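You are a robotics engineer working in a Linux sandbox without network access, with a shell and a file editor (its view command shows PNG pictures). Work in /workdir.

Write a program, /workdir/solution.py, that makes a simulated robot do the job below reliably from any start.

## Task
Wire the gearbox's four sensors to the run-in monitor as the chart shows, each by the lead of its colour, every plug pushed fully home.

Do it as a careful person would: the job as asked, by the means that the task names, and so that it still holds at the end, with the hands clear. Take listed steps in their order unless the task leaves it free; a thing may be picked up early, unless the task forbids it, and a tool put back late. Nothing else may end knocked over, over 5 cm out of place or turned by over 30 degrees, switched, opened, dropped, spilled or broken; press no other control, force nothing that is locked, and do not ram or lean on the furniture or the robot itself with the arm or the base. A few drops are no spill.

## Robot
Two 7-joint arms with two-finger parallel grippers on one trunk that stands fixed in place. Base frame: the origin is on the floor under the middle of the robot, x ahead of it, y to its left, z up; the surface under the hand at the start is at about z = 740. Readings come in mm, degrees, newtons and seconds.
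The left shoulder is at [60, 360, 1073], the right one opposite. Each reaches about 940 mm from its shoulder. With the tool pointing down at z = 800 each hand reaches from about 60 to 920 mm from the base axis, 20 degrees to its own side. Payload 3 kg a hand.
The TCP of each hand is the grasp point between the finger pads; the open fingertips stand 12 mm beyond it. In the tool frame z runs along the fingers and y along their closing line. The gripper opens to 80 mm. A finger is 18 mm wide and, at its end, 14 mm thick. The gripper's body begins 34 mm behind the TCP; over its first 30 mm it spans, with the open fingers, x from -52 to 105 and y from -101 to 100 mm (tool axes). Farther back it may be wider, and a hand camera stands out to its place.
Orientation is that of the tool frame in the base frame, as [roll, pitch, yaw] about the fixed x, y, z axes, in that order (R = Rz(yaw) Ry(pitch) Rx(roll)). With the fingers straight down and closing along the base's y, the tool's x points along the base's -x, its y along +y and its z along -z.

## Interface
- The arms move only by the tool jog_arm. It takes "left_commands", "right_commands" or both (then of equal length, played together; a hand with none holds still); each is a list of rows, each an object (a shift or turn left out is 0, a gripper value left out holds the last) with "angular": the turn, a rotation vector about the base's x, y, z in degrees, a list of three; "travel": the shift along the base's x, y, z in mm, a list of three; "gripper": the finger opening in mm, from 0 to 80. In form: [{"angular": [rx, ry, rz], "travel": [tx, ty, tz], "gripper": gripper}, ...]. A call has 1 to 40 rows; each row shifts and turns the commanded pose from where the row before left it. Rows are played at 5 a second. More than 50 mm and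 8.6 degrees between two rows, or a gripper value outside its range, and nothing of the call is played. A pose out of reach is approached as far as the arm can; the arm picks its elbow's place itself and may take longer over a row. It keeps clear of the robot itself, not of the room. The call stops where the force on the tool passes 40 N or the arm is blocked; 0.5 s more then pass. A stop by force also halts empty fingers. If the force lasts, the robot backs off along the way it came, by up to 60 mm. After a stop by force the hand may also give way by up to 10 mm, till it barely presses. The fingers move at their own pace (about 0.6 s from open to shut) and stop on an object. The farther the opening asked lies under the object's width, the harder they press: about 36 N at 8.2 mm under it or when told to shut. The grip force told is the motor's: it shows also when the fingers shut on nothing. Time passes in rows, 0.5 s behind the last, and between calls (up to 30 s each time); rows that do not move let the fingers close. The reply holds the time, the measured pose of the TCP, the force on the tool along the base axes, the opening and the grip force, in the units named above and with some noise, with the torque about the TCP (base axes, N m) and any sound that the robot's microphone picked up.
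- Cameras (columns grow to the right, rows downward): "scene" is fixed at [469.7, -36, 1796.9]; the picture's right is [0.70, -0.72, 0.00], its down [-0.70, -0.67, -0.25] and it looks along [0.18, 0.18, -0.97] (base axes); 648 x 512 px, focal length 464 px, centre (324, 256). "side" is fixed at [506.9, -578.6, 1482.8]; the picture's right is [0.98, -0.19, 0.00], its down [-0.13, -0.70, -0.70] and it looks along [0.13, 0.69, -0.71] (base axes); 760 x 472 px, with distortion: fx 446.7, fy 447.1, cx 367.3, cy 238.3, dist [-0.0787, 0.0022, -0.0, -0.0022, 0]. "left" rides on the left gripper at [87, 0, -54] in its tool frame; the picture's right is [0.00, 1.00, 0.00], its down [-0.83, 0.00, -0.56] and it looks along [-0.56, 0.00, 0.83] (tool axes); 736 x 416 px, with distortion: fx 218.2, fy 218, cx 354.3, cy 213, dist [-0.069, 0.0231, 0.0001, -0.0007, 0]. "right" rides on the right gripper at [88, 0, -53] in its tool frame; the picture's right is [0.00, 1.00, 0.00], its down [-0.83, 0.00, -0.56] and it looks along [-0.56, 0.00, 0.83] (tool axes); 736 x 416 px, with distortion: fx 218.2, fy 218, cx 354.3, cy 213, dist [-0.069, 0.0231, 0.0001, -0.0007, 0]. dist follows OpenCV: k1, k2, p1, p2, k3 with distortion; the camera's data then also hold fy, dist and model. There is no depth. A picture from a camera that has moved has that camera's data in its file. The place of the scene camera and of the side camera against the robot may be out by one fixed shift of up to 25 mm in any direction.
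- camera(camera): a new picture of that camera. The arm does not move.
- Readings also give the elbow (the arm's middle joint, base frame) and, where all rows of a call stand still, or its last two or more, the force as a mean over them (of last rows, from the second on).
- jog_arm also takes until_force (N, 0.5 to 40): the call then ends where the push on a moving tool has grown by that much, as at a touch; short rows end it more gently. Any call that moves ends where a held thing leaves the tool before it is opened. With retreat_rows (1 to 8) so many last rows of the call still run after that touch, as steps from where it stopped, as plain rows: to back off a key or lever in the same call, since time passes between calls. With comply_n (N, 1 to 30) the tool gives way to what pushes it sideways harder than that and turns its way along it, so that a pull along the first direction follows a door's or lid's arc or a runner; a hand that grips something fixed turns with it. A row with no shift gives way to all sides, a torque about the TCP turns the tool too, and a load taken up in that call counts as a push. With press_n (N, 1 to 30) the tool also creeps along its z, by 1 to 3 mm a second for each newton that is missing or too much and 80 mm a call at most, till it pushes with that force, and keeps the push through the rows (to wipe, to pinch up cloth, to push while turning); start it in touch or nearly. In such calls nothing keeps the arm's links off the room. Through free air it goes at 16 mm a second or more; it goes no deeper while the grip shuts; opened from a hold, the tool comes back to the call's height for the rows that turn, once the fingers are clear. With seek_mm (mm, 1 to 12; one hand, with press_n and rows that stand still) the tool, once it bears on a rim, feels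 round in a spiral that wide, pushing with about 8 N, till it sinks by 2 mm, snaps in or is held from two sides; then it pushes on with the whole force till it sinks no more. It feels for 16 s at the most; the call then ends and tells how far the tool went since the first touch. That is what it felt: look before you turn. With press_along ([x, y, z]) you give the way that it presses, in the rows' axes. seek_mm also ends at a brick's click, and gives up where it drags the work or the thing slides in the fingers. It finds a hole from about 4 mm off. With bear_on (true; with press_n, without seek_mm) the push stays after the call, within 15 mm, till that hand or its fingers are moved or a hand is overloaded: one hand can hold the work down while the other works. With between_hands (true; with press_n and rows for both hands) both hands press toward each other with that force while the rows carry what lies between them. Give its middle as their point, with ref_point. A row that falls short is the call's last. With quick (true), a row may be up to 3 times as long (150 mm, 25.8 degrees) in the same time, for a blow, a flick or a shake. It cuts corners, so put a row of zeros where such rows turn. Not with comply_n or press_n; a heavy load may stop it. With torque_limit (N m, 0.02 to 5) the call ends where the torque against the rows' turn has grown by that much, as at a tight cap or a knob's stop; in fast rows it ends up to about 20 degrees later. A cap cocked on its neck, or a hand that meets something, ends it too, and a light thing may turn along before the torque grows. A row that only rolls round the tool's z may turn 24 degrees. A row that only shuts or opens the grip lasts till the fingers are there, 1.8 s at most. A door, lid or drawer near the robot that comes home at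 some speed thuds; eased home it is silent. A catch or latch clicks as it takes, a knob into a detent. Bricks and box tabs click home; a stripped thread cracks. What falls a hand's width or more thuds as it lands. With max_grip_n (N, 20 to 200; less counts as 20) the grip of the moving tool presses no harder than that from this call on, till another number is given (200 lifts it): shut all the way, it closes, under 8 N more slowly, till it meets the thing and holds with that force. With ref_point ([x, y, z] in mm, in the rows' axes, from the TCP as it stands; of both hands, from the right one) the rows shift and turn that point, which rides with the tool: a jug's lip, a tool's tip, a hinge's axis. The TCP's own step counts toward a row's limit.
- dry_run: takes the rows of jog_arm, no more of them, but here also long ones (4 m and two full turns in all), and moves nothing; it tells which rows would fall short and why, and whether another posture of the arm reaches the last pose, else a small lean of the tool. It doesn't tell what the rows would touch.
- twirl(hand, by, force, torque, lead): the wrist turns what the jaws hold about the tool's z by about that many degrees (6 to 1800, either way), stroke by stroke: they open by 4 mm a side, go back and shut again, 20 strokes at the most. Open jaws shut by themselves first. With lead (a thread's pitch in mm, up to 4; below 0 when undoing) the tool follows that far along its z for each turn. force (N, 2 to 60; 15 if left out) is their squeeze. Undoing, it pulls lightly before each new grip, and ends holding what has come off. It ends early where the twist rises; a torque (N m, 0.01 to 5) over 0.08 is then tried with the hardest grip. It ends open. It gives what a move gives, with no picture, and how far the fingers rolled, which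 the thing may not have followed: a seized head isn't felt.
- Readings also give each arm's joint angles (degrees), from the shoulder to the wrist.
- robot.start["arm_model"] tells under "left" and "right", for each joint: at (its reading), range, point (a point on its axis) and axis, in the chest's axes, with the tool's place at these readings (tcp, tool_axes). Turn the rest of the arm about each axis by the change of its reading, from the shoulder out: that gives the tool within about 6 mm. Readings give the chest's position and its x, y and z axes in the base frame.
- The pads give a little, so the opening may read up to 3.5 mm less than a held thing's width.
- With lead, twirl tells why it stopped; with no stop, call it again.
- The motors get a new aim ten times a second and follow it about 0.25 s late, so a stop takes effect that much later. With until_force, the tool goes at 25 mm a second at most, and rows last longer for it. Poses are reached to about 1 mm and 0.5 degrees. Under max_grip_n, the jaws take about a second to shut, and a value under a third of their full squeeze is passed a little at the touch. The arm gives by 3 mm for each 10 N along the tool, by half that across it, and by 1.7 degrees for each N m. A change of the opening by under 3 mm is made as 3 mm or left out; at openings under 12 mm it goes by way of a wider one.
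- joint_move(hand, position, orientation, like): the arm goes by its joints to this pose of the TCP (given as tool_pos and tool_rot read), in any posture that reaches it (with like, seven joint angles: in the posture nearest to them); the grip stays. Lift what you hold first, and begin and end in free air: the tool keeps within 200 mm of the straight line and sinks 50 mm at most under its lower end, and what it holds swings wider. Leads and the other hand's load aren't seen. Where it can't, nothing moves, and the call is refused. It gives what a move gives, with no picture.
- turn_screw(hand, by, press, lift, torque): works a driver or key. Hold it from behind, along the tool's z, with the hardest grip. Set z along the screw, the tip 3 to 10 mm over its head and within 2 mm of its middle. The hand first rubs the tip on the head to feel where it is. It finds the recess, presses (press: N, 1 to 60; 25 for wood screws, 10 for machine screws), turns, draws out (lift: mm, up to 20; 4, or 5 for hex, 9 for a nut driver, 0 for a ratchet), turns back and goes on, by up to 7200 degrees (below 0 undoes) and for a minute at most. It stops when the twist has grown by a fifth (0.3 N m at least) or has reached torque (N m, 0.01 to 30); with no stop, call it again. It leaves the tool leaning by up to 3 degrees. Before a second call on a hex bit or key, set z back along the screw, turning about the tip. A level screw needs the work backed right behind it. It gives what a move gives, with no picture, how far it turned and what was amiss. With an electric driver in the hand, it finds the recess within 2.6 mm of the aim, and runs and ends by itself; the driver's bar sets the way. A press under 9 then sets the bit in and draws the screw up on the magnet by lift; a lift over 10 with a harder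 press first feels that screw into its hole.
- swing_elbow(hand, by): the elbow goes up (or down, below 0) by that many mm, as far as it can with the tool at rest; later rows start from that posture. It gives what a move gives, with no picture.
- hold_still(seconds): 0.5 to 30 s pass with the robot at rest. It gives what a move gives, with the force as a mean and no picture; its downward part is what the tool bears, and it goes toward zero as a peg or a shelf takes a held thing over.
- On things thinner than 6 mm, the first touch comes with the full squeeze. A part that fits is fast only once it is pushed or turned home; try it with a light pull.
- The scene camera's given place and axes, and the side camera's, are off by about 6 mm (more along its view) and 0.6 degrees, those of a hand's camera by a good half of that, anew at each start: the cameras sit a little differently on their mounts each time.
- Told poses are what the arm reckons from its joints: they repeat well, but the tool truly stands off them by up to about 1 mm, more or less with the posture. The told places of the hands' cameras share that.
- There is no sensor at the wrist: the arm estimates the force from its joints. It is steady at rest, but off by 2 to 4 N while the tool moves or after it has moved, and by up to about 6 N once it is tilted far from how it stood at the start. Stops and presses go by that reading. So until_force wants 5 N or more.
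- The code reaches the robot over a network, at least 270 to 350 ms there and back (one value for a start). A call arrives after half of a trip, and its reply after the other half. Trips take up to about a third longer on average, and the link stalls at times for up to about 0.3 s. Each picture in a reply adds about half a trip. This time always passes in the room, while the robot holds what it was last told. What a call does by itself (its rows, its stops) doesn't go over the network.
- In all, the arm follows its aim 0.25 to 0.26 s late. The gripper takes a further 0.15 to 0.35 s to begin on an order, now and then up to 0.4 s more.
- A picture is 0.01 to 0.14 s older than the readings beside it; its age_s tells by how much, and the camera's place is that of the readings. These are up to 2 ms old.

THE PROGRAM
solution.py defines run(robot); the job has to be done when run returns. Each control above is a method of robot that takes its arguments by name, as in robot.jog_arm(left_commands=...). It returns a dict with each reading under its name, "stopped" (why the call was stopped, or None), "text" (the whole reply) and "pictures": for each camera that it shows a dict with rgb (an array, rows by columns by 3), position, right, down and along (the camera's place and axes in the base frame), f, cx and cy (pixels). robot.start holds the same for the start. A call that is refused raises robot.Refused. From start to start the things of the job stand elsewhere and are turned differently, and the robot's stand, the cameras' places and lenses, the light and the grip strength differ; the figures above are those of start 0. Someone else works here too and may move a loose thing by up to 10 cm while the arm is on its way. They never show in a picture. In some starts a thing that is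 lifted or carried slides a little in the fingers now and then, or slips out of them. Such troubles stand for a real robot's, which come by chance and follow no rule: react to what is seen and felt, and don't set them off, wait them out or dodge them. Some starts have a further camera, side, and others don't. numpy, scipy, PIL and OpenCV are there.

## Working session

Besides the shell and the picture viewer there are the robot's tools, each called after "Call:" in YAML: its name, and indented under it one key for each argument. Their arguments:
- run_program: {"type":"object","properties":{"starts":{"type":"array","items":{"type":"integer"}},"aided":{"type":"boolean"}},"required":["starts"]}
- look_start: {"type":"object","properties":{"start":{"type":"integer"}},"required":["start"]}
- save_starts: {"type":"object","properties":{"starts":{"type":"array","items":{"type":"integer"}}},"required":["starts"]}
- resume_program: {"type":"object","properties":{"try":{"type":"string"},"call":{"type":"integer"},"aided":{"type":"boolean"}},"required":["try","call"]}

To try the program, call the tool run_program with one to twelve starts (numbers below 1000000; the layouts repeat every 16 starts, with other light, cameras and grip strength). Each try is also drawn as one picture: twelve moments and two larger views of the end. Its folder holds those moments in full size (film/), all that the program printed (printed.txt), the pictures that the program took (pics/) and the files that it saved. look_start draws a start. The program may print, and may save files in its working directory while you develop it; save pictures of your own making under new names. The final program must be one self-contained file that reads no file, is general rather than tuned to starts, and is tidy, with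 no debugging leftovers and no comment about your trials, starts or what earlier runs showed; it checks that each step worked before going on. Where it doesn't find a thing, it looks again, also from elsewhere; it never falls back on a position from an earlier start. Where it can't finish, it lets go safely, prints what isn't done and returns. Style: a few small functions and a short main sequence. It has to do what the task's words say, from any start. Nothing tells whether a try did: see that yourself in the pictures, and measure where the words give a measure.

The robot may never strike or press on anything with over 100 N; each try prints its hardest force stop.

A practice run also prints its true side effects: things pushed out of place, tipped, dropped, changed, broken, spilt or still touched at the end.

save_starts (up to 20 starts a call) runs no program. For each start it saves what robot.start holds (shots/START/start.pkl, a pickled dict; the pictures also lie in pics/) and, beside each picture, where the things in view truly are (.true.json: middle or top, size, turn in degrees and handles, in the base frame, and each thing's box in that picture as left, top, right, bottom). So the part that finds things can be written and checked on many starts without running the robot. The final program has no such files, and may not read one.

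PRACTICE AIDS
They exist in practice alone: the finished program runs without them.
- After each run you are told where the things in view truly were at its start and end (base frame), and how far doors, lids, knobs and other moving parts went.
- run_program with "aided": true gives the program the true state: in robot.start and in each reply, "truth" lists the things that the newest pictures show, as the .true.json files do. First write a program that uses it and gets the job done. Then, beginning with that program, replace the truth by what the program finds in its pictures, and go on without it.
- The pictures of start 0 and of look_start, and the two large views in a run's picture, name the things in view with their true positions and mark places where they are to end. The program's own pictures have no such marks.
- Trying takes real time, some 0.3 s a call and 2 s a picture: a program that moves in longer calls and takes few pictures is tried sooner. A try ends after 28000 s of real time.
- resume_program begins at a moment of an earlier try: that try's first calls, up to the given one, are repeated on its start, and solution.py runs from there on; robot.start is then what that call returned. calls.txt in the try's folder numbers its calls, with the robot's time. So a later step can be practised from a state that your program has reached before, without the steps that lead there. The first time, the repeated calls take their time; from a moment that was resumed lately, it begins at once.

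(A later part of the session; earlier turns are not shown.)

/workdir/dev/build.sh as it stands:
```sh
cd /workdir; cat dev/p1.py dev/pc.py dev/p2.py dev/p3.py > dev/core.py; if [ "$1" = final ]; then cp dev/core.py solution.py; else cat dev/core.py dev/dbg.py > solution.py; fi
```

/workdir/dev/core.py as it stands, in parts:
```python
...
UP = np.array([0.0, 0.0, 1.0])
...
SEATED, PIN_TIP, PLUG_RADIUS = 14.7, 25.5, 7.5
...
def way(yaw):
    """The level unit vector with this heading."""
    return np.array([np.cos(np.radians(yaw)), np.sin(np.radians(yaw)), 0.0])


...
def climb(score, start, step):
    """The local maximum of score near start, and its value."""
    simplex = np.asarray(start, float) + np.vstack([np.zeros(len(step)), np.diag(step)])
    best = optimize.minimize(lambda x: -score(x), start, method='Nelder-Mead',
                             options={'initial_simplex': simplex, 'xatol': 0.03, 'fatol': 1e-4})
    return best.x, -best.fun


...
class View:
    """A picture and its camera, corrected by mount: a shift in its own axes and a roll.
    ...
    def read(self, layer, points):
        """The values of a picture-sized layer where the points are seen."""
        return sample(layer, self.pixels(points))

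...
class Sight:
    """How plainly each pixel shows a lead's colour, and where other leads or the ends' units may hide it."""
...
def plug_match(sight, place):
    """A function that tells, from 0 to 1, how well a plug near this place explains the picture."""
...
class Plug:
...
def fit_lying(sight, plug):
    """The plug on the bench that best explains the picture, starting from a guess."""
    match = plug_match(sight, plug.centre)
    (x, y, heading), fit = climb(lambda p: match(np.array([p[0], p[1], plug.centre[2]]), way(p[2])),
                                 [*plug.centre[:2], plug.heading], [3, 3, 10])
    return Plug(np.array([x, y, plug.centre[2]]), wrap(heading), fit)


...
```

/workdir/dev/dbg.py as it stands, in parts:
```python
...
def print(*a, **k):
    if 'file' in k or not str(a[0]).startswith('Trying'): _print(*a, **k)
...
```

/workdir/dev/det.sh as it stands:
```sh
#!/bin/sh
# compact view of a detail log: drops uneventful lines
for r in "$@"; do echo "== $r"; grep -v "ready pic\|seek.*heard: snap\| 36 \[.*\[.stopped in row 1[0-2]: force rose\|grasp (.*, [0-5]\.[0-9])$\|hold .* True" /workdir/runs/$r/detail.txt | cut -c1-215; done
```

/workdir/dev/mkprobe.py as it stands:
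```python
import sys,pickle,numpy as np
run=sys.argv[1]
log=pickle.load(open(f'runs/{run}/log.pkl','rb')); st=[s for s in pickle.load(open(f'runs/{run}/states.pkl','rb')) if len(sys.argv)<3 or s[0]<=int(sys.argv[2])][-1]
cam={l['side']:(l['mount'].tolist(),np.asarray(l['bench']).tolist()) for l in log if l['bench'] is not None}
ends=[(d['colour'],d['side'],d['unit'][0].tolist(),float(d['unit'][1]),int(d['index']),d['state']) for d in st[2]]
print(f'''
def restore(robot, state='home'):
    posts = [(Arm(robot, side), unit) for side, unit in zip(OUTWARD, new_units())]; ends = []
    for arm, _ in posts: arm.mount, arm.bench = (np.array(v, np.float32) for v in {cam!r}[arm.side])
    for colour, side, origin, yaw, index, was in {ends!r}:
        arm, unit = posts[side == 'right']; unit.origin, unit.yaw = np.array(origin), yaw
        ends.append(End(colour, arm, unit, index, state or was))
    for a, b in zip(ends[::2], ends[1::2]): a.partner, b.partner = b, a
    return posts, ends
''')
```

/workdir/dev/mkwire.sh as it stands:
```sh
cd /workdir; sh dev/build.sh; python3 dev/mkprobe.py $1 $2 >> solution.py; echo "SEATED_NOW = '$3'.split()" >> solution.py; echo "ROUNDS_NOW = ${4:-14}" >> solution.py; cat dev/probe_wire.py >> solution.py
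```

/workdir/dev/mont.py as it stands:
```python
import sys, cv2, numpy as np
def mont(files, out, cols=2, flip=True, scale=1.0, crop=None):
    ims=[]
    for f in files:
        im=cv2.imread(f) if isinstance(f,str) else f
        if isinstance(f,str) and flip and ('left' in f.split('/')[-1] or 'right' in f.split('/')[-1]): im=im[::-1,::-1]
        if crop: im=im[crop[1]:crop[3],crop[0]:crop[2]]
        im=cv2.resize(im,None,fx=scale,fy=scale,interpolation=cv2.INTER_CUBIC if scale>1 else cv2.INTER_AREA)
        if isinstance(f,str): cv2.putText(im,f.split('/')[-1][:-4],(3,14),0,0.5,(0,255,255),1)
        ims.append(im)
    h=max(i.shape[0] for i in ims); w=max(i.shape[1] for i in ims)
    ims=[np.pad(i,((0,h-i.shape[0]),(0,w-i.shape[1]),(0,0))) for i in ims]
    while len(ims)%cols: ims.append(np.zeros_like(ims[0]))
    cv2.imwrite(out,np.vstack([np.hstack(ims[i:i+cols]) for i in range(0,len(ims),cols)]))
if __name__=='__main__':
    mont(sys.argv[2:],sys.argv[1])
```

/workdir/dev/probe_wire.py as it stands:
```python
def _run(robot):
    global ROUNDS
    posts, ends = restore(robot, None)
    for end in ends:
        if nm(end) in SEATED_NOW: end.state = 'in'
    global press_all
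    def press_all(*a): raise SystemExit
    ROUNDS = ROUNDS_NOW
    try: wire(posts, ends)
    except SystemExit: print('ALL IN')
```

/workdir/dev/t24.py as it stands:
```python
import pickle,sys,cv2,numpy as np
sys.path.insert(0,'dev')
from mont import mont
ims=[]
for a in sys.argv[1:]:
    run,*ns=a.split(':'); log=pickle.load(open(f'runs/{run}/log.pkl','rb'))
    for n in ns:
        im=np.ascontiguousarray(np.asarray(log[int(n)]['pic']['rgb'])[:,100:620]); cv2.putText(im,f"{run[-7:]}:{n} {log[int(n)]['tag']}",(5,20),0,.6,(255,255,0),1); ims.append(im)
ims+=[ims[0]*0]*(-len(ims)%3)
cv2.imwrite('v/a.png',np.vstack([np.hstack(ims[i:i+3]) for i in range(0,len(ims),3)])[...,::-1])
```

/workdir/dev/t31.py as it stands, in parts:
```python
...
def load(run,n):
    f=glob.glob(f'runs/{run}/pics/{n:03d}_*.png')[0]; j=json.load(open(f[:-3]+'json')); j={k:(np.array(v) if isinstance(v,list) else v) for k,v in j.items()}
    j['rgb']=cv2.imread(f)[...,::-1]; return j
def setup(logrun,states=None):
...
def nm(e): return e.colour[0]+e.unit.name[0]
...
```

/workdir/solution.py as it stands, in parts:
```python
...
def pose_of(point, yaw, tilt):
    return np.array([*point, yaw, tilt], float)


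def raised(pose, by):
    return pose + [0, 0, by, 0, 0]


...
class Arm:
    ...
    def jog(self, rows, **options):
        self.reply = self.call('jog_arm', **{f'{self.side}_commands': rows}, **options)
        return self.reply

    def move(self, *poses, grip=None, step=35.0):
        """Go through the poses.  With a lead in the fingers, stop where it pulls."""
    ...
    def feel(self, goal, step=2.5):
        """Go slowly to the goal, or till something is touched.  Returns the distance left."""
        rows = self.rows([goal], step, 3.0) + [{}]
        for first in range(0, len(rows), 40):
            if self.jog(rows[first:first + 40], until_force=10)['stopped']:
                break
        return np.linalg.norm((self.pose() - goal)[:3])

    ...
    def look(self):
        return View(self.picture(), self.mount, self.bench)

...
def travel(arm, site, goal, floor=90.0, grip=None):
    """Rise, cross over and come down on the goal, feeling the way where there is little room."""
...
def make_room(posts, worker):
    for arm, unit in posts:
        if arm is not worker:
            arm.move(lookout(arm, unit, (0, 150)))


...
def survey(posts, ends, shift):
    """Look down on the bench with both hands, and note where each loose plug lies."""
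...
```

```bash
cd /workdir; sh dev/mkwire.sh 046_start135 18 "" 16
```

```text
(no output)
```

Call:
resume_program:
  try: "046_start135"
  call: 68

```text
start 135: the program ran to its end; ended at 1581 s after 489 calls; force stops 21, the hardest at 50 N; side effects: none; picture: runs/051_start135/film.png
truly, at the start (base frame, mm): red lead middle [774.0, 85.0, 743.0]; red plug middle [752.0, 369.0, 747.0], turned 5.0 degrees; red plug middle [795.0, -199.0, 747.0], turned 5.0 degrees; blue lead middle [683.0, 98.0, 743.0]; blue plug middle [725.0, 376.0, 747.0], turned -10.0 degrees; blue plug middle [663.0, -185.0, 747.0], turned -5.0 degrees; yellow lead middle [694.0, 253.0, 743.0]; yellow plug middle [632.0, 530.0, 747.0], turned 13.0 degrees; yellow plug middle [757.0, -25.0, 747.0], turned 13.0 degrees; green lead middle [552.0, 232.0, 743.0]; green plug middle [495.0, 511.0, 747.0], turned 12.0 degrees; green plug middle [610.0, -46.0, 747.0], turned 12.0 degrees
truly, at the end (base frame, mm): red lead middle [571.0, 183.0, 748.0]; red plug middle [556.0, 449.0, 747.0], turned -2.0 degrees; red plug middle [533.0, -35.0, 753.0], turned -31.0 degrees; blue lead middle [648.0, 128.0, 743.0]; blue plug middle [604.0, 405.0, 747.0], turned 6.0 degrees; blue plug middle [665.0, -151.0, 747.0], turned -3.0 degrees; yellow lead middle [657.0, 162.0, 759.0]; yellow plug middle [629.0, 438.0, 747.0], turned -4.0 degrees; yellow plug middle [770.0, -38.0, 786.0], turned 91.0 degrees; green lead middle [635.0, 182.0, 760.0]; green plug middle [769.0, 260.0, 785.0], turned -87.0 degrees; green plug middle [770.0, 66.0, 786.0], turned 91.0 degrees
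rg:drag T ym:drag ym:move rg:move gg gm m gm ym rm nosnap rm nosnap rm nosnap rm nosnap rm nosnap rm nosnap rm nosnap
```

```bash
cd /workdir; sh dev/det.sh 051_start135 | cut -c1-200 | head -40; for r in 041 042 044; do tail -12 runs/${r}_start108/solution.py | grep SEATED_NOW | head -1; head -2 runs/${r}_start108/detail.txt | cut -c1-150; done
```

```text
== 051_start135
t=141.6 pic0 rg[-9,25]95 rm[10,235]-84 yg[-154,181]102 ym[-29,67]-74 gg[-290,163]102 gm[-175,87]-78 bg[-181,58]91 bm[-120,192]-96
  -> drag rg
   grasp ([-40.0, 0.0, 7.65449273936192, 180.0, 20.0], 25.0)
   cord right [ 783.4 -120.4  755.5   98.5   20. ] 497 31
   offset pic2 [ 3.   0.4 -0. ]
   dragged [array([ 493.8, -257.2,  769.3,   69.6,   19.8])]
t=219.1 pic3 rg:loose rm[-38,-105]65 yg[-153,181]101 ym[-28,67]-74 gg[-290,163]102 gm[-175,87]-78 bg[-181,58]91 bm[-120,192]-95
   TROUBLE a loose plug is not seen
   inspect pic5 
t=255.3 pic7 rg[-37,-202]65 rm[-271,365]-78 yg[-155,180]102 ym[-29,65]-80 gg[-291,162]101 gm[-175,86]-78 bg[-182,57]93 bm[-120,191]-97
  -> drag ym
   grasp ([-40.0, 0.0, 8.192304845413265, 50.0, 30.0], 26.7)
   cord right [735.4  47.6 756.1 -23.3  30. ] 76 31
   offset pic9 [1.2 2.8 0. ]
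   dragged [array([624.6,  58.1, 769.4,  29.8,  30. ])]
t=313.9 pic10 rg[-111,-187]65 rm[-271,365]-80 yg[-150,162]99 ym[-81,16]-5 gg[-291,163]101 gm[-182,87]-84 bg[-182,57]91 bm[-120,192]-85
  -> move ym
   grasp ([-11.0, 0.0, 7.65449273936192, 0.0, 20.0], 12.0)
   hold [11.   0.  -7.4] False 12.9
   laid [-219,149] [756.6 -90.1  20.3]
t=377.1 pic13 rg[-124,-184]56 rm[-271,365]-80 yg[-158,85]90 ym[-220,160]-90 gg[-291,162]100 gm[-185,87]-86 bg[-182,57]92 bm[-120,192]-85
  -> move rg
   grasp ([-3.0, 0.0, 9.3, 0.0, 0.0], 14.4)
   hold [  3.    0.  -11.7] False 12.6
   laid [-229,99] [760.1  86.9  -0.4]
t=443.3 pic16 rg[-228,95]92 rm[-157,134]-49 yg[-152,83]94 ym[-221,51]1 gg[-292,168]95 gm[-213,27]-58 bg[-182,54]96 bm[-120,194]-86
  -> plug gg
     jog l 502.8 seek [753.8 259.8 792.8  -2.5  18.3] [-1.9 -0.6 -0.9] 12.9 ['went [3.5, 1.7, 0.0]', 'stopped in row 5: sank']
     jog l 507.8 36 [758.1 259.4 790.4  -2.3  17.2] [-4.6  0.8  0.2] 12.9 ['stopped in row 5: force rose']
     jog l 520.6 seek [758.8 258.4 792.   -0.2  16.4] [-0.2  0.7 -1.7] 12.9 ['went [5.5, 0.8, -0.2]', 'stopped in row 5: sank']
     jog l 523.5 36 [762.5 258.6 791.2  -0.2  15.4] [-3.9  0.4  0.6] 12.9 ['heard: snap', 'stopped in row 10: force rose']
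t=546.8 pic19 rg[-224,88]102 rm[-161,129]-43 yg[-152,83]94 ym[-225,50]3 gm[-212,28]-59 bg[-182,54]95 bm[-120,194]-86
  -> plug gm
   grasp ([-22.0, 0.0, 7.65449273936192, 0.0, 20.0], 17.5)
   hold [22.   0.  -7.6] False 12.6
   laid [-230,119] [757.5 -89.7  20.3]
t=606.0 pic22 rg[-224,88]102 rm[-161,129]-44 yg[-151,83]96 ym[-225,49]-2 gm[-229,141]-87 bg[-182,54]95 bm[-120,194]-86
  -> plug gm
t=677.2 pic25 rg[-224,88]101 rm[-158,128]-47 yg[-151,83]96 ym[-224,46]-2 bg[-182,54]96 bm[-120,194]-86
SEATED_NOW = 'bg bm'.split()
t=290.5 pic0 rg[-213,113]94 rm[-4,17]-91 yg[-127,105]84 ym[-146,159]-91 gg[-273,147]94 gm[-227,113]-86
  -> drag rm
SEATED_NOW = 'bg bm rg yg ym gg gm'.split()
t=981.5 pic0 rm[-13,11]-56
  -> drag rm
SEATED_NOW = 'bg bm rm yg ym gg gm'.split()
t=777.0 pic0 rg[-15,70]56
  -> drag rg
```

```bash
cd /workdir; sed -n '/t=677/,$p' runs/051_start135/detail.txt | cut -c1-190 | head -80
```

```text
t=677.2 pic25 rg[-224,88]101 rm[-158,128]-47 yg[-151,83]96 ym[-224,46]-2 bg[-182,54]96 bm[-120,194]-86
  -> plug ym
   grasp ([-11.0, 0.0, 8.192304845413265, 0.0, 30.0], 0.6)
   hold [11.   0.  -8.6] True 13.4
     jog r 721.4 seek [763.5 -38.  795.4  -0.1  28.6] [ 1.  -0.3 -0.4] 12.9 ['went [7.8, 0.1, 1.5]', 'heard: snap', 'stopped in row 5: sank']
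t=743.2 pic28 rg[-224,88]100 rm[-154,125]-62 yg[-157,83]93 bg[-182,54]96 bm[-120,194]-86
  -> plug rm
   grasp ([-11.0, 0.0, 8.192304845413265, 0.0, 30.0], 0.6)
   hold [11.   0.  -8.2] True 13.7
     jog r 794.7 seek [759.4  13.7 797.8   0.6  26.3] [-0.6 -2.7  1.8] 13.2 ['went [3.3, -0.8, 3.1]', 'stopped in row 5: sank']
     jog r 797.4 36 [759.8  14.1 798.    0.5  25.6] [-0.8 -1.9  3.5] 13.2 ['stopped in row 9: force passed its limit at 41 N (the readings are from after the stop)']
     jog r 799.4 36 [759.9  14.3 798.3   0.3  24.9] [-2.8 -3.6  4.5] 13.2 ['stopped in row 5: force passed its limit at 42 N (the readings are from after the stop)']
     jog r 815.5 seek [759.3  13.8 797.1   0.6  26.8] [ 0.8 -0.4  1.8] 13.2 ['went [0.9, -0.4, 1.8]', 'stopped in row 5: sank']
     jog r 818.1 36 [759.6  14.1 797.3   0.6  26.3] [-2.5  0.5  3.7] 13.2 ['stopped in row 9: force rose']
     jog r 819.9 36 [760.1  14.2 797.4   0.3  26. ] [-4.1 -2.9  4.1] 13.2 ['stopped in row 5: force passed its limit at 46 N (the readings are from after the stop)']
   NOT IN
   laid [-162,69] [757.7 -82.4  30. ]
t=861.0 pic31 rg[-224,92]88 rm[-162,73]-82 yg[-157,86]85 bg[-182,54]95 bm[-120,193]-85
  -> plug rm
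   grasp ([-11.0, 0.0, 8.192304845413265, 0.0, 30.0], 0.5)
   hold [11.   0.  -8.4] True 13.2
     jog r 908.2 seek [763.7  13.7 798.9   1.4  27.7] [ 1.5 -1.2  1.9] 13.2 ['went [2.3, -1.2, 2.9]', 'stopped in row 5: sank']
     jog r 910.8 36 [763.9  13.9 799.    1.2  27.3] [-4.1 -2.5  4.2] 13.2 ['stopped in row 8: force rose']
     jog r 912.6 36 [764.1  14.1 799.1   1.1  27. ] [-5.3 -3.2  4.8] 13.2 ['stopped in row 4: force passed its limit at 45 N (the readings are from after the stop)']
     jog r 931.3 seek [763.8  15.2 799.   -2.2  27.2] [ 1.3 -1.4  0.2] 13.2 ['went [3.0, 0.7, 3.9]', 'stopped in row 5: sank']
     jog r 933.8 36 [764.1  15.4 799.2  -2.4  26.6] [-3.6 -3.1  3.3] 13.2 ['stopped in row 8: force rose']
     jog r 935.5 36 [764.4  15.5 799.5  -2.7  25.8] [-5.5 -2.8  4.1] 13.2 ['stopped in row 4: force passed its limit at 45 N (the readings are from after the stop)']
   NOT IN
   laid [-161,70] [758.6 -82.   29.8]
t=976.8 pic34 rg[-224,93]86 rm[-161,73]-80 yg[-158,87]85 bg[-182,54]95 bm[-120,192]-85
  -> plug rm
   grasp ([-11.0, 0.0, 8.192304845413265, 0.0, 30.0], 0.5)
   hold [11.   0.  -8.5] True 12.9
     jog r 1028.1 seek [756.4  15.1 800.9  -1.6  26.8] [ 0.2 -0.3  1.5] 12.9 ['went [3.6, 0.7, 5.9]', 'stopped in row 5: sank']
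     jog r 1030.9 36 [757.2  15.5 801.3  -1.9  26.1] [-3.1 -1.5  2.5] 12.9 ['stopped in row 9: force passed its limit at 43 N (the readings are from after the stop)']
     jog r 1033.1 36 [757.6  15.9 802.   -2.2  25.1] [ 0.5 -0.1  0.9] 13.2 ['stopped in row 6: force passed its limit at 43 N (the readings are from after the stop)']
     jog r 1051.3 seek [756.6  15.1 800.6  -1.8  28.4] [-0.6  0.2  1.9] 12.9 ['went [2.6, 1.1, 6.2]', 'stopped in row 5: sank']
     jog r 1054.1 36 [757.9  15.8 801.   -2.1  27.6] [-1.7 -0.4  3. ] 13.2 ['stopped in row 10: force passed its limit at 43 N (the readings are from after the stop)']
     jog r 1056.2 36 [757.9  15.9 801.4  -2.3  26.8] [-1.5 -0.3  2.4] 13.2 ['stopped in row 5: force passed its limit at 45 N (the readings are from after the stop)']
   NOT IN
   laid [-211,49] [757.4 -87.9  30.1]
t=1099.1 pic37 rg[-226,94]84 rm[-209,57]-92 yg[-158,86]86 bg[-182,54]95 bm[-120,193]-86
  -> plug rm
   grasp ([-11.0, 0.0, 8.192304845413265, 0.0, 30.0], 0.5)
   hold [11.   0.  -7.7] True 13.2
     jog r 1151.0 seek [757.8  13.7 799.9   0.5  25.8] [-0.5 -3.4  1.1] 13.2 ['went [3.2, -0.5, 5.6]', 'stopped in row 5: sank']
     jog r 1153.8 36 [758.6  14.2 800.1   0.2  25.1] [-1.5 -3.   2.7] 13.2 ['stopped in row 9: force passed its limit at 42 N (the readings are from after the stop)']
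     jog r 1155.6 36 [758.6  14.3 800.6   0.1  24.3] [-2.8 -3.1  4.8] 13.2 ['stopped in row 5: force rose']
     jog r 1174.0 seek [757.5  15.  797.5  -1.8  28.9] [ 2.  -1.2  1.2] 12.9 ['went [1.9, 1.0, 2.1]', 'stopped in row 5: sank']
     jog r 1176.5 36 [757.7  15.3 797.7  -2.1  28.4] [-2.4 -2.3  4.6] 12.9 ['stopped in row 8: force rose']
     jog r 1178.2 36 [758.2  15.7 798.   -2.4  27.8] [-3.  -2.8  3.2] 13.2 ['stopped in row 5: force passed its limit at 50 N (the readings are from after the stop)']
   NOT IN
   laid [-210,49] [757.2 -87.9  30.2]
t=1221.3 pic40 rg[-226,95]84 rm[-209,54]-93 yg[-158,86]86 bg[-182,54]95 bm[-120,192]-85
  -> plug rm
   grasp ([-11.0, 0.0, 8.192304845413265, 0.0, 30.0], 0.5)
   hold [11.   0.  -8.6] True 13.2
     jog r 1269.3 seek [756.1  13.5 798.8   0.4  27.6] [ 0.3 -0.9  0.2] 13.2 ['went [2.8, -0.3, 3.5]', 'stopped in row 5: sank']
     jog r 1271.8 36 [756.5  14.  799.1   0.3  26.9] [-5.  -3.7  2.6] 12.9 ['stopped in row 9: force rose']
     jog r 1273.7 36 [757.3  14.4 799.2  -0.1  26.2] [-1.  -3.   2.5] 13.2 ['stopped in row 5: force passed its limit at 45 N (the readings are from after the stop)']
     jog r 1289.8 seek [757.   13.4 798.8   1.   26.8] [ 1.3 -0.6  1.1] 12.9 ['went [1.0, -0.7, 2.6]', 'stopped in row 5: sank']
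     jog r 1292.6 36 [757.3  13.8 799.2   0.8  25.9] [-0.4 -1.1  1.2] 12.9 ['stopped in row 9: force passed its limit at 40 N (the readings are from after the stop)']
     jog r 1294.5 36 [757.4  14.1 799.5   0.7  25.1] [-3.5 -3.   2.1] 12.9 ['stopped in row 5: force rose']
   NOT IN
   laid [-260,30] [758.8 -90.3  29.9]
t=1339.6 pic43 rg[-227,95]85 rm[-260,37]-93 yg[-158,86]85 bg[-182,54]95 bm[-120,192]-85
  -> plug rm
   grasp ([-11.0, 0.0, 8.192304845413265, 0.0, 30.0], 0.5)
   hold [11.  0. -9.] True 13.2
     jog r 1391.4 seek [757.4  14.3 801.1  -0.8  28.5] [-1.8 -2.9  3.4] 13.2 ['went [2.6, 0.3, 6.1]', 'stopped in row 5: sank']
     jog r 1394.2 36 [759.1  15.1 801.8  -1.3  27.3] [-5.1 -4.4  3. ] 13.2 ['stopped in row 10: force passed its limit at 42 N (the readings are from after the stop)']
     jog r 1395.9 36 [759.2  15.6 802.8  -1.8  26.4] [-5.6 -3.6  4. ] 13.4 ['stopped in row 5: force passed its limit at 46 N (the readings are from after the stop)']
     jog r 1415.3 seek [758.5  15.  802.4  -1.3  27.2] [-2.6 -1.4  1.7] 13.2 ['went [2.4, 1.0, 7.9]', 'stopped in row 5: sank']
     jog r 1418.1 36 [760.   15.5 803.   -1.7  26.2] [-4.6 -2.6  3.5] 13.4 ['stopped in row 10: force passed its limit at 43 N (the readings are from after the stop)']
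     jog r 1419.8 36 [760.4  15.7 803.9  -2.1  25.3] [-6.2 -3.6  4.6] 13.2 ['stopped in row 5: force passed its limit at 41 N (the readings are from after the stop)']
   NOT IN
   laid [-260,30] [759.1 -89.9  30.2]
t=1464.7 pic46 rg[-229,100]85 rm[-261,38]-91 yg[-158,86]86 bg[-182,54]95 bm[-120,192]-85
  -> plug rm
   grasp ([-11.0, 0.0, 8.192304845413265, 0.0, 30.0], 0.5)
```

```bash
cd /workdir; python3 dev/t24.py 051_start135:27:29:30:32:33:35:36:41:42
```

```text
(no output)
```

View /workdir/v/a.png

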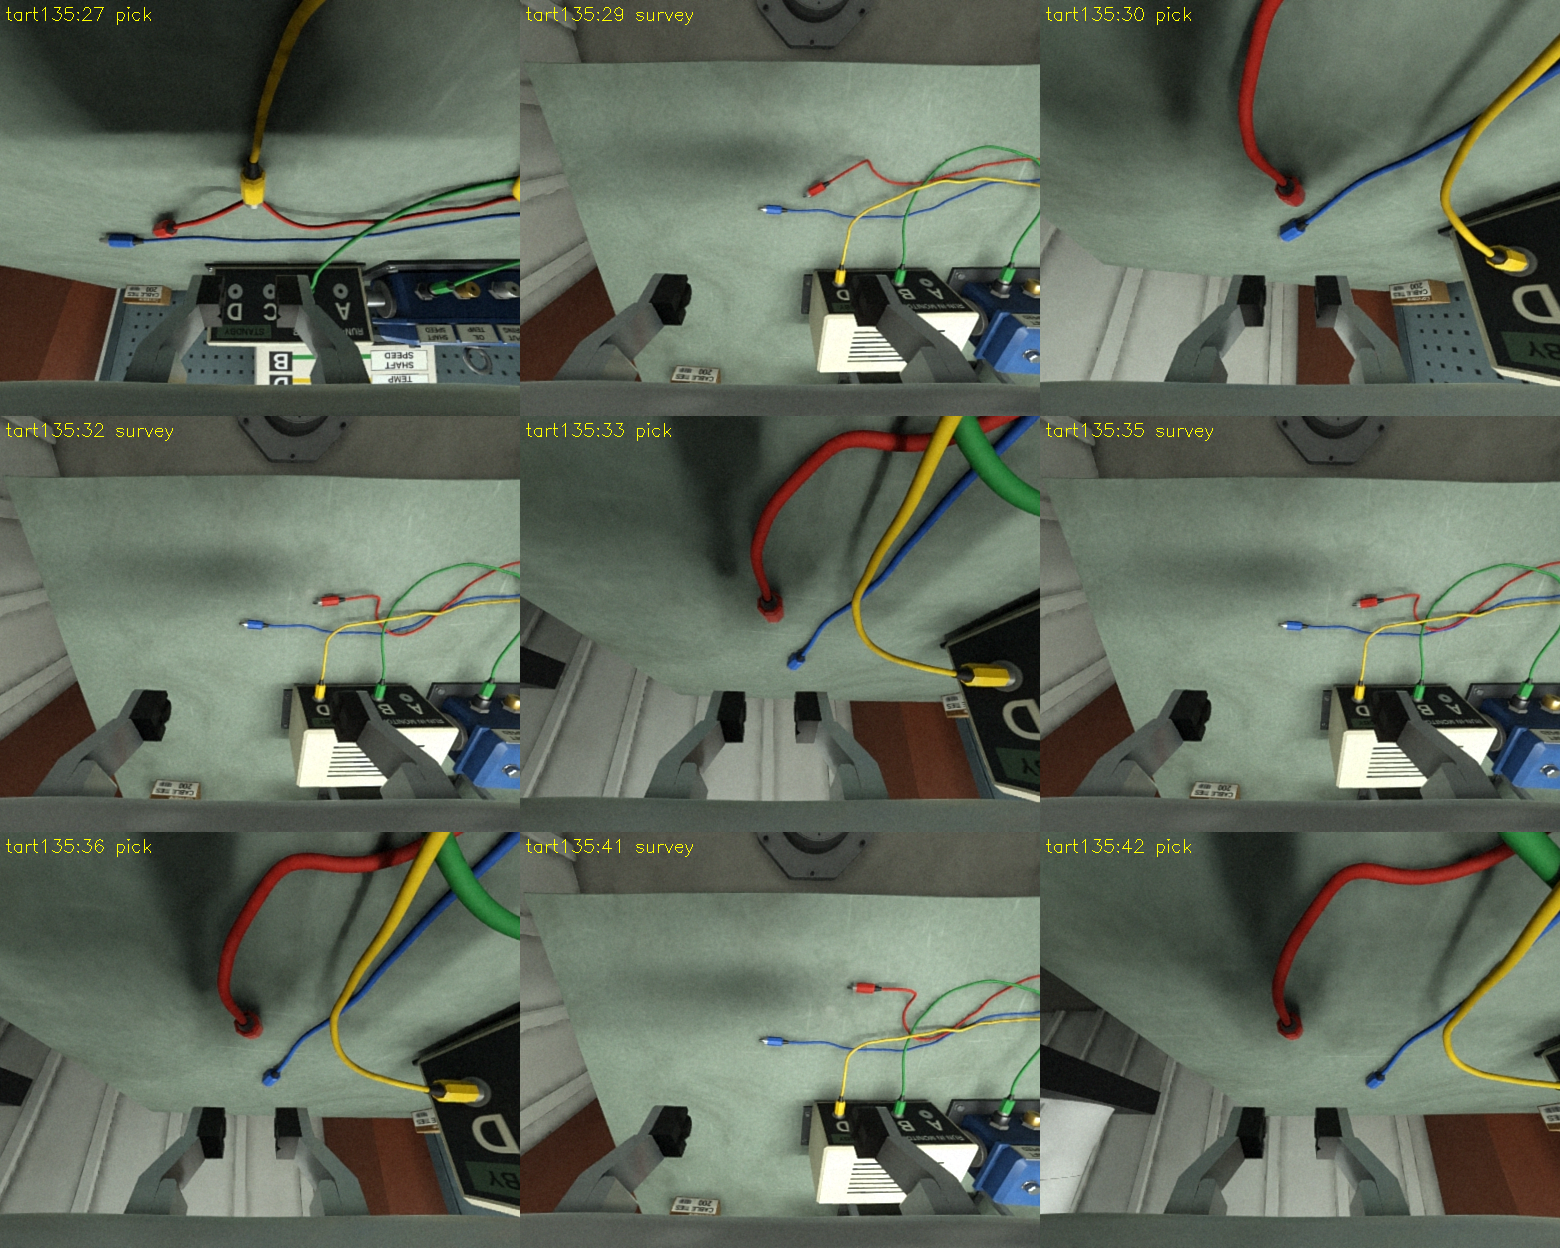

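```bash
cd /workdir; cat > dev/t34.py <<'E'
import sys,pickle,re,glob,numpy as np,cv2
sys.path.insert(0,'dev')
from t31 import *
from multiprocessing import Pool
def pitched(sight,plug,level):
    match=plug_match(sight,plug.centre)
    def frame(p):
        f=np.radians(abs(p[3])); z=level+max(7.5*np.cos(f)+13*np.sin(f),1.6+PIN_TIP*np.sin(f))
        return np.array([p[0],p[1],z]), way(p[2])*np.cos(f)-UP*np.sin(f)
    best=max((climb(lambda p:match(*frame(p)),[*(plug.centre[:2]-s*way(plug.heading)),plug.heading,f],[3,3,10,8]) for f,s in ((3,0),(20,6))),key=lambda r:r[1])
    return frame(best[0])[0],best[0][2],abs(best[0][3]),best[1]
def job(run):
    try:
        ends,mounts,log=setup(run); txt=open(f'runs/{run}/detail.txt').read()
    except Exception as e: return []
    states={s[0]:s for s in pickle.load(open(f'runs/{run}/states.pkl','rb'))}; out=[]
    for blk in re.split(r'\n(?=t=)',txt):
        m=re.match(r't=\S+ pic(\d+) [^\n]*\n  -> (plug|move) (\w\w)',blk)
        if not m: continue
        n=int(m[1])
        if n+2>=len(log) or log[n+2]['tag']!='pick' or n not in states: continue
        for e,d in zip(ends,states[n][2]): e.state=d['state']; e.plug=d['plug'] and Plug(*d['plug'])
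        end=[e for e in ends if nm(e)==m[3]][0]; l=log[n+2]
        sight=Sight(View(l['pic'],l['mount'],l['bench']),end.colour,ends)
        flat=fit_lying(sight,end.plug); c,h,f,fit=pitched(sight,flat,flat.centre[2]-7.5)
        g=re.search(r'grasp \(\[([^\]]*)\]',blk); g=[round(float(x)) for x in g[1].split(',')] if g else None
        seeks=re.findall(r"seek .*?went \[([^\]]*)\]",blk)
        out.append(dict(run=run,n=n+2,name=m[3],act=m[2],g=g,flat=flat.fit,fit=fit,pitch=f,along0=(flat.centre-end.plug.centre)@way(flat.heading),along=(c-end.plug.centre)@way(flat.heading),seeks=len(seeks),notin='NOT IN' in blk,rise=[float(s.split(',')[2]) for s in seeks],pushes=len(re.findall(r'jog \w \S+ 36',blk))))
    return out
if __name__=='__main__':
    runs=[r[5:] for pat in sys.argv[1:] for r in sorted(glob.glob('runs/'+pat))]
    with Pool(4) as p: res=sum(p.map(job,runs),[])
    pickle.dump(res,open('dev/pitch.pkl','wb'))
    print(len(res))
    for r in res:
        if r['pitch']>6 or r['notin'] or r['seeks']>1: print(r['run'],r['n'],r['name'],r['act'],r['g'],'flat %.3f fit %.3f pitch %.0f along %.1f -> %.1f'%(r['flat'],r['fit'],r['pitch'],r['along0'],r['along']),'NOTIN' if r['notin'] else '',r['rise'])
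E
nproc; time python3 dev/t34.py '051*' '048*' '046*' '045*' '037*' '036*' '035*'
```

```text
2multiprocessing.pool.RemoteTraceback: 
"""
Traceback (most recent call last):
  File "/workdir/dev/t34.py", line 25, in job
    flat=fit_lying(sight,end.plug); c,h,f,fit=pitched(sight,flat,flat.centre[2]-7.5)
                                              ~~~~~~~^^^^^^^^^^^^^^^^^^^^^^^^^^^^^^^
  File "/workdir/dev/t34.py", line 10, in pitched
    best=max((climb(lambda p:match(*frame(p)),[*(plug.centre[:2]-s*way(plug.heading)),plug.heading,f],[3,3,10,8]) for f,s in ((3,0),(20,6))),key=lambda r:r[1])
  File "/workdir/dev/t34.py", line 10, in <genexpr>
    best=max((climb(lambda p:match(*frame(p)),[*(plug.centre[:2]-s*way(plug.heading)),plug.heading,f],[3,3,10,8]) for f,s in ((3,0),(20,6))),key=lambda r:r[1])
                                                 ~~~~~~~~~~~~~~~^~~~~~~~~~~~~~~~~~~~
ValueError: operands could not be broadcast together with shapes (2,) (3,) 
"""

The above exception was the direct cause of the following exception:

Traceback (most recent call last):
  File "/workdir/dev/t34.py", line 32, in <module>
    with Pool(4) as p: res=sum(p.map(job,runs),[])
                               ~~~~~^^^^^^^^^^
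ValueError: operands could not be broadcast together with shapes (2,) (3,) 

real	0m3.131s
user	0m2.816s
sys	0m0.981s
```

```bash
cd /workdir; sed -i 's/\*(plug.centre\[:2\]-s\*way(plug.heading))/*(plug.centre-s*way(plug.heading))[:2]/; s/Pool(4)/Pool(2)/' dev/t34.py; time OMP_NUM_THREADS=1 OPENBLAS_NUM_THREADS=1 python3 dev/t34.py '051*' '048*' '046*' '045*' '037*' '036*' '035*'
```

```text
411
051_start135 18 gg plug [-11, 0, 8, 0, 20] flat 0.992 fit 0.993 pitch 4 along -1.7 -> -2.7  [0.0, -0.2]
051_start135 24 gm plug [-11, 0, 8, 0, 30] flat 0.975 fit 0.981 pitch 7 along 1.8 -> -0.4  [-0.5]
051_start135 30 rm plug [-11, 0, 8, 0, 30] flat 0.835 fit 0.952 pitch 15 along 3.2 -> 0.3 NOTIN [3.1, 1.8]
051_start135 33 rm plug [-11, 0, 8, 0, 30] flat 0.868 fit 0.949 pitch 14 along 10.0 -> 1.9 NOTIN [2.9, 3.9]
051_start135 36 rm plug [-11, 0, 8, 0, 30] flat 0.833 fit 0.834 pitch 4 along 3.9 -> 2.2 NOTIN [5.9, 6.2]
051_start135 39 rm plug [-11, 0, 8, 0, 30] flat 0.827 fit 0.929 pitch 21 along 4.9 -> 2.2 NOTIN [5.6, 2.1]
051_start135 42 rm plug [-11, 0, 8, 0, 30] flat 0.845 fit 0.845 pitch 1 along 4.5 -> 3.8 NOTIN [3.5, 2.6]
051_start135 45 rm plug [-11, 0, 8, 0, 30] flat 0.843 fit 0.843 pitch 1 along 4.6 -> 4.4 NOTIN [6.1, 7.9]
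051_start135 48 rm plug [-11, 0, 8, 0, 30] flat 0.848 fit 0.847 pitch 1 along 5.1 -> 4.9 NOTIN [7.9, 7.9]
048_start135 42 gg plug [-11, 0, 8, 0, 20] flat 0.994 fit 0.994 pitch 0 along -2.2 -> -2.3 NOTIN [0.5, 1.8]
046_start123 41 gm plug [-11, 0, 8, 0, 30] flat 0.980 fit 0.983 pitch 6 along -1.4 -> -3.5  [0.7]
046_start130 29 bg plug [-9, 0, 8, -40, 20] flat 0.995 fit 0.995 pitch 0 along -1.1 -> -1.2  [0.8, 1.0]
046_start132 23 bg plug [-11, 0, 8, 0, 20] flat 0.958 fit 0.970 pitch 17 along -1.2 -> -7.7  [0.9]
046_start134 41 rg plug [-9, 0, 8, -50, 20] flat 0.950 fit 0.950 pitch 0 along 0.9 -> 0.9 NOTIN [-2.7, -4.6]
046_start134 53 rg plug [-11, 0, 8, 0, 20] flat 0.990 fit 0.990 pitch 0 along 0.5 -> 0.4 NOTIN [-1.4, -4.5]
046_start135 17 bg move [-3, 0, 8, 250, 20] flat 0.977 fit 0.986 pitch 9 along 3.7 -> 4.0  []
046_start135 77 rm plug [-9, 0, 8, -70, 30] flat 0.981 fit 0.986 pitch 7 along 1.1 -> -0.1  [0.1]
046_start141 37 gm plug [-9, 0, 8, 70, 30] flat 0.992 fit 0.996 pitch 7 along -0.2 -> -1.4  [0.7]
045_start113 41 bg plug [-9, 0, 8, -60, 20] flat 0.979 fit 0.985 pitch 8 along -0.2 -> -1.3  [-2.6]
045_start114 20 bm plug [-9, 0, 8, 70, 30] flat 0.996 fit 0.997 pitch 1 along -0.8 -> -1.0 NOTIN [8.4]
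045_start115 32 yg plug [-9, 0, 8, -70, 20] flat 0.989 fit 0.991 pitch 6 along 1.6 -> 0.5  [0.6]
045_start117 26 gm plug [-11, 0, 8, 10, 30] flat 0.966 fit 0.971 pitch 8 along 0.3 -> -2.1  []
045_start117 38 gm plug [-11, 0, 8, 0, 30] flat 0.981 fit 0.983 pitch 5 along -0.5 -> -2.3  [-2.3, 3.2]
045_start118 29 gg plug [-11, 0, 8, 0, 20] flat 0.991 fit 0.993 pitch 5 along -0.3 -> -1.6 NOTIN [-0.4, -5.9]
045_start118 44 rm plug [-9, 0, 8, 20, 30] flat 0.943 fit 0.943 pitch 0 along 4.2 -> 4.6 NOTIN [-6.6, -7.5]
045_start118 47 rm plug [-11, 0, 8, 0, 30] flat 0.990 fit 0.990 pitch 0 along -1.3 -> -1.3 NOTIN [-1.9, -1.5]
037_start93 2 bm plug [-11, 0, 8, 0, 30] flat 0.863 fit 0.869 pitch 40 along 5.5 -> -16.2  [-3.0, -3.9, -3.3, 1.5]
035_start89 19 gm move [-11, 0, 8, 0, 20] flat 0.986 fit 0.988 pitch 6 along -0.3 -> -1.9  []
035_start89 25 bm plug [-9, 0, 8, 50, 30] flat 0.996 fit 0.996 pitch 0 along -3.0 -> -3.0  [0.1, 3.2]
035_start89 43 gm plug [-11, 0, 8, 0, 30] flat 0.981 fit 0.983 pitch 6 along -0.6 -> -2.6  [0.8]
035_start90 44 gm plug [-11, 0, 8, 0, 30] flat 0.981 fit 0.982 pitch 4 along -1.1 -> -2.5 NOTIN [-0.5, 1.1]
035_start91 41 gm plug [-11, 0, 8, 0, 30] flat 0.977 fit 0.981 pitch 6 along -1.5 -> -3.7  [0.1]
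035_start93 48 bm plug [-9, 0, 8, -70, 30] flat 0.985 fit 0.989 pitch 6 along -1.4 -> -2.5 NOTIN [-7.2, 3.6]
035_start93 51 bm plug [-11, 0, 8, 0, 30] flat 0.941 fit 0.941 pitch 0 along 8.8 -> 8.9 NOTIN [-7.3, -7.2]
035_start93 54 bm plug [-11, 0, 8, 0, 30] flat 0.865 fit 0.865 pitch 0 along 1.9 -> 2.6 NOTIN [2.3, 1.1]
035_start93 57 bm plug [-11, 0, 8, 0, 30] flat 0.870 fit 0.870 pitch 0 along 0.4 -> -0.1 NOTIN [0.2, 1.9]
035_start93 60 bm plug [-11, 0, 8, 0, 30] flat 0.890 fit 0.889 pitch 0 along -0.6 -> -0.8 NOTIN [-2.3, 2.6]
035_start93 63 bm plug [-11, 0, 8, 0, 30] flat 0.943 fit 0.943 pitch 0 along 2.3 -> 2.3 NOTIN [-3.0, 6.6]
035_start96 35 yg plug [-9, 0, 8, 70, 20] flat 0.987 fit 0.992 pitch 7 along 1.9 -> 0.7  []
035_start97 26 gg plug [-11, 0, 8, 0, 20] flat 0.991 fit 0.992 pitch 4 along 0.8 -> -0.3  [0.2, 2.1]
035_start97 38 rm plug [-11, 0, 8, 10, 30] flat 0.994 fit 0.995 pitch 3 along -3.0 -> -4.0  [-0.1, -1.6]
035_start98 20 bm plug [-9, 0, 8, 70, 30] flat 0.997 fit 0.997 pitch 0 along -1.6 -> -1.6 NOTIN [0.9, -0.2]
035_start98 23 gg plug [-11, 0, 8, 0, 20] flat 0.987 fit 0.990 pitch 6 along 1.0 -> -0.7  [0.7]
real	2m30.397s
user	4m43.930s
sys	0m1.634s
```

```bash
cd /workdir; python3 dev/t24.py 035_start93:48:51:54:57:60:63 045_start118:44:47:50 046_start134:41:53:56; grep -n "pic4[0-9] \|pic5[0-9] \|pic6[0-9] \|laid\|->" runs/035_start93/detail.txt | cut -c1-150 | tail -32
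```

```text
16:   laid [-163,-72] [759.5 -73.   29.9]
18:  -> plug ym
23:  -> move rg
30:  -> plug yg
35:  -> plug gg
40:  -> plug rm
44:t=619.1 pic40 rg[-146,9]96 gm[-112,140]-87 bg[-315,274]140 bm[-159,-63]-82
45:  -> plug rg
49:t=685.5 pic43 gm[-111,139]-85 bg[-251,249]-168 bm[-181,-221]-132
50:  -> plug bg
54:t=760.4 pic46 gm[-111,139]-87 bm[-181,-221]-133
55:  -> plug bm
64:   laid [-190,52] [769.5 -90.3  30.2]
65:t=888.9 pic49 gm[-109,160]-73 bm[-159,74]-2
66:  -> plug bm
76:   laid [-190,67] [757.3 -89.6  30.1]
77:t=1022.7 pic52 gm[-110,155]-70 bm[-191,58]-76
78:  -> plug bm
87:   laid [-190,89] [767.9 -90.   30. ]
88:t=1163.1 pic55 gm[-110,154]-82 bm[-184,82]-81
89:  -> plug bm
98:   laid [-180,108] [769.8 -90.2  30.1]
99:t=1303.0 pic58 gm[-110,154]-82 bm[-174,86]-73
100:  -> plug bm
109:   laid [-170,129] [770.7 -89.9  30. ]
110:t=1443.9 pic61 gm[-110,155]-71 bm[-160,104]-56
111:  -> plug bm
121:   laid [-230,108] [767.6 -89.8  29.6]
122:t=1585.8 pic64 gm[-109,155]-71 bm[-211,77]-81
123:  -> plug bm
127:t=1656.7 pic67 gm[-110,154]-78
128:  -> plug gm
```

View /workdir/v/a.png

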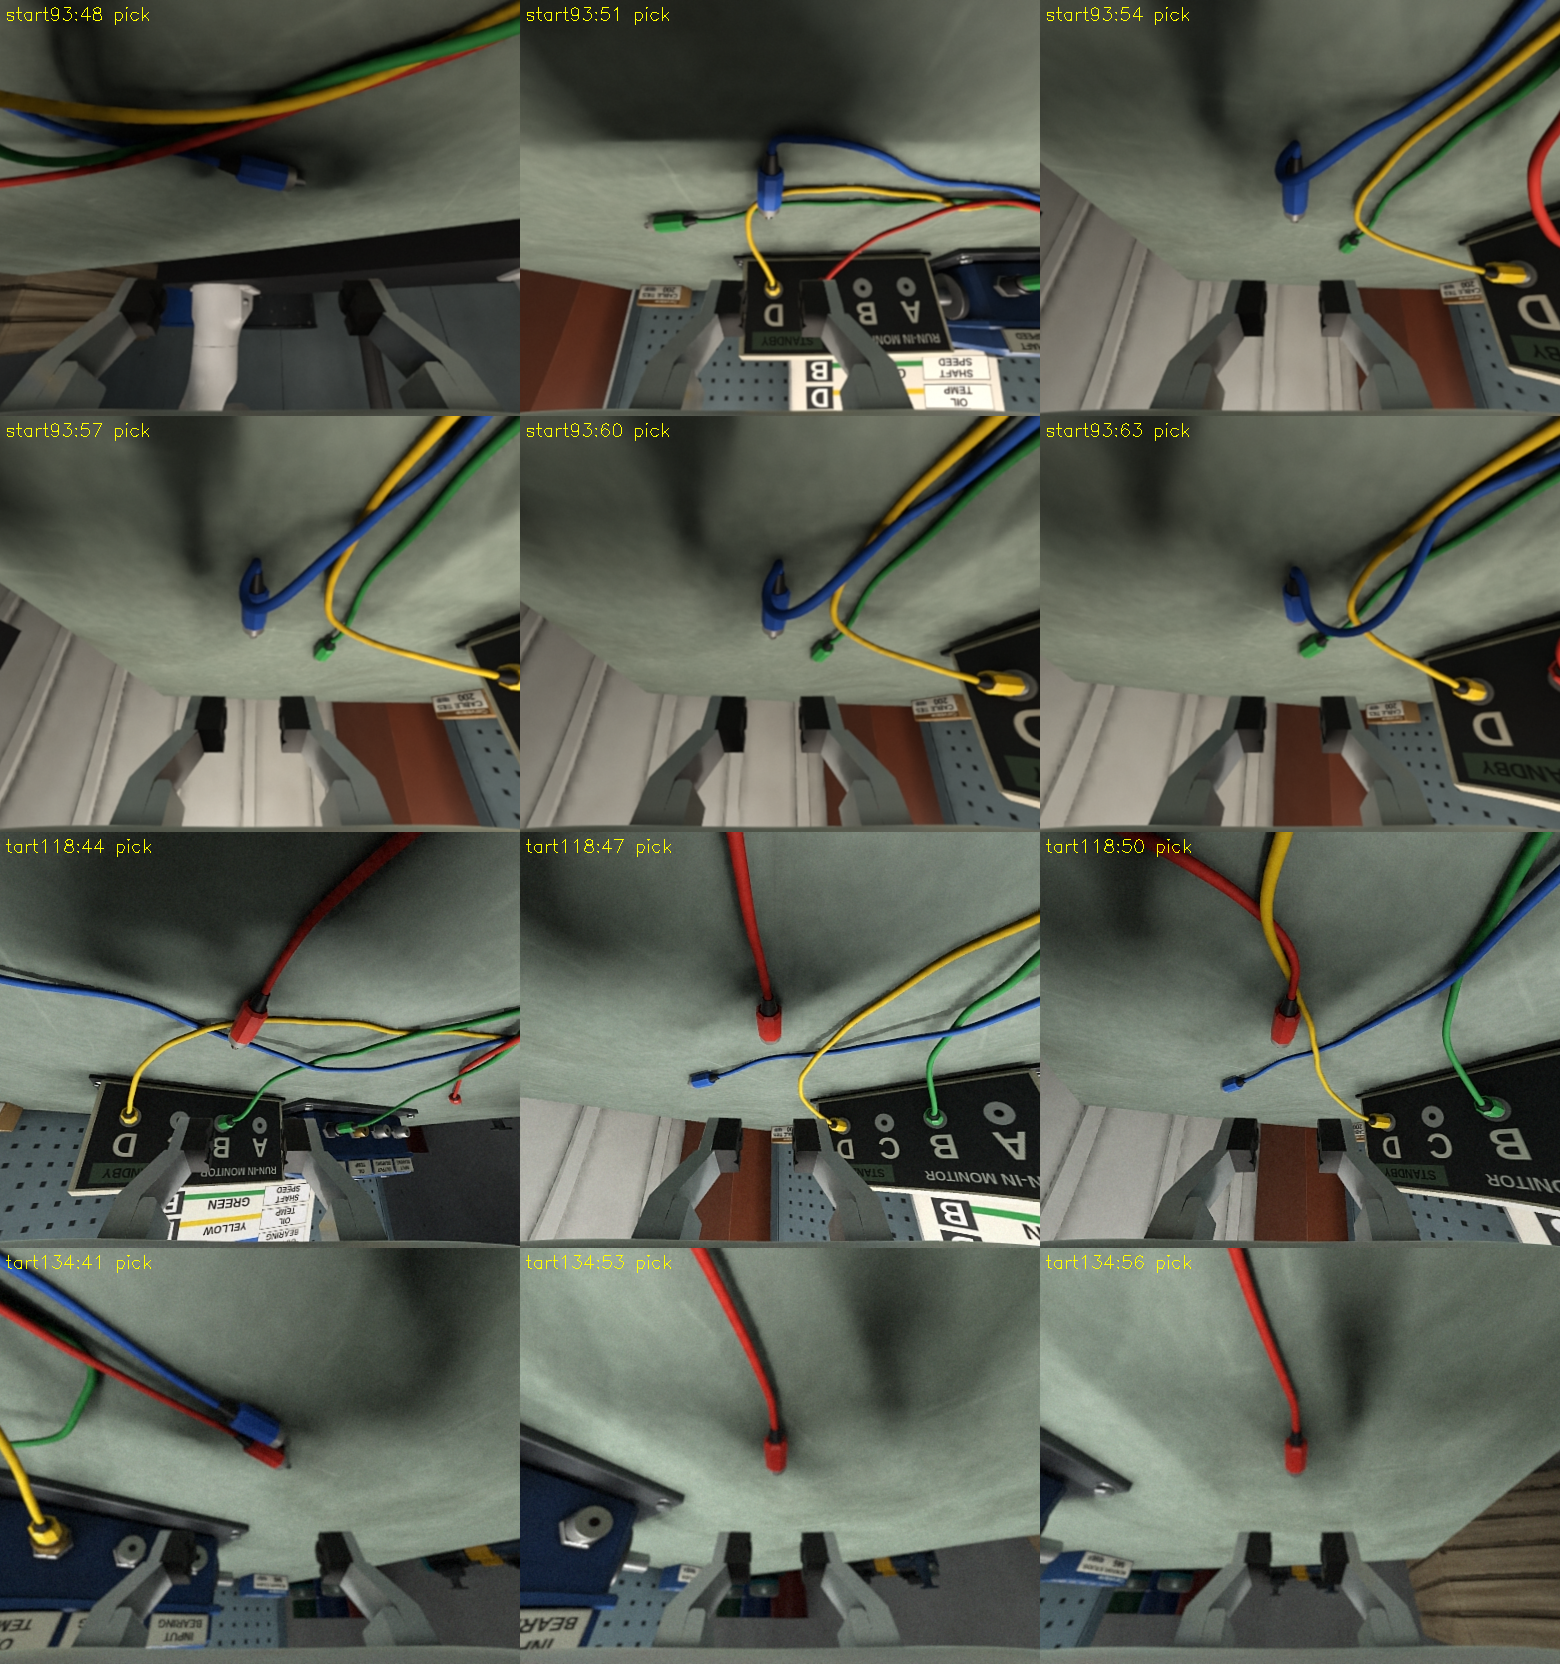

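```bash
cd /workdir; awk '$2>975 && $2<978' runs/051_start135/calls.txt; awk '$2>1301 && $2<1305' runs/035_start93/calls.txt; awk '$2>1161 && $2<1165' runs/035_start93/calls.txt; awk '$2>887 && $2<890' runs/035_start93/calls.txt
cat > dev/probe_flat.py <<'E'
def tell(robot, colour, near, tag):
    r = robot.camera(camera='right'); ts = [t for t in r['truth'] if t['name'].startswith(colour + ' plug')]
    if not ts: return _print(tag, 'not in view')
    t = min(ts, key=lambda t: np.linalg.norm(t['centre'] - near)); _print(tag, {k: (np.round(v, 1).tolist() if not isinstance(v, str) else v) for k, v in t.items() if k not in ('box', 'name', 'size')})
def _run(robot):
    posts, ends = restore(robot, None)
    site = survey(posts, ends, (0, 0))
    end = [e for e in ends if nm(e) == WHICH][0]; arm = end.arm; plug = end.plug
    tell(robot, end.colour, plug.centre, 'before')
    make_room(posts, arm)
    for along in (-3, -14):
        pose = pose_of(plug.centre + along * way(plug.heading) + 12 * UP, plug.heading, 0)
        travel(arm, site, raised(pose, 45), grip=3)
        tell(robot, end.colour, plug.centre, 'over')
        _print(arm.feel(pose), arm.pose())
        tell(robot, end.colour, plug.centre, 'pressed')
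        arm.move(raised(pose, 60)); arm.jog([{}] * 10)
        tell(robot, end.colour, plug.centre, 'after')
        arm.look()
E
cat > dev/mkp.sh <<'E'
cd /workdir; sh dev/build.sh; python3 dev/mkprobe.py $1 $2 >> solution.py; echo "WHICH = '$3'" >> solution.py; cat dev/$4 >> solution.py
E
sh dev/mkp.sh 051_start135 34 rm probe_flat.py
```

```text
373 976.8 s joint_move
374 977.1 s camera
375 977.6 s camera
456 1301.8 s jog_arm
457 1303.0 s joint_move
458 1303.3 s camera
459 1303.9 s camera
418 1161.5 s jog_arm
419 1163.1 s joint_move
420 1163.4 s camera
421 1164.0 s camera
341 887.7 s jog_arm
342 888.9 s joint_move
343 889.3 s camera
344 889.8 s camera
```

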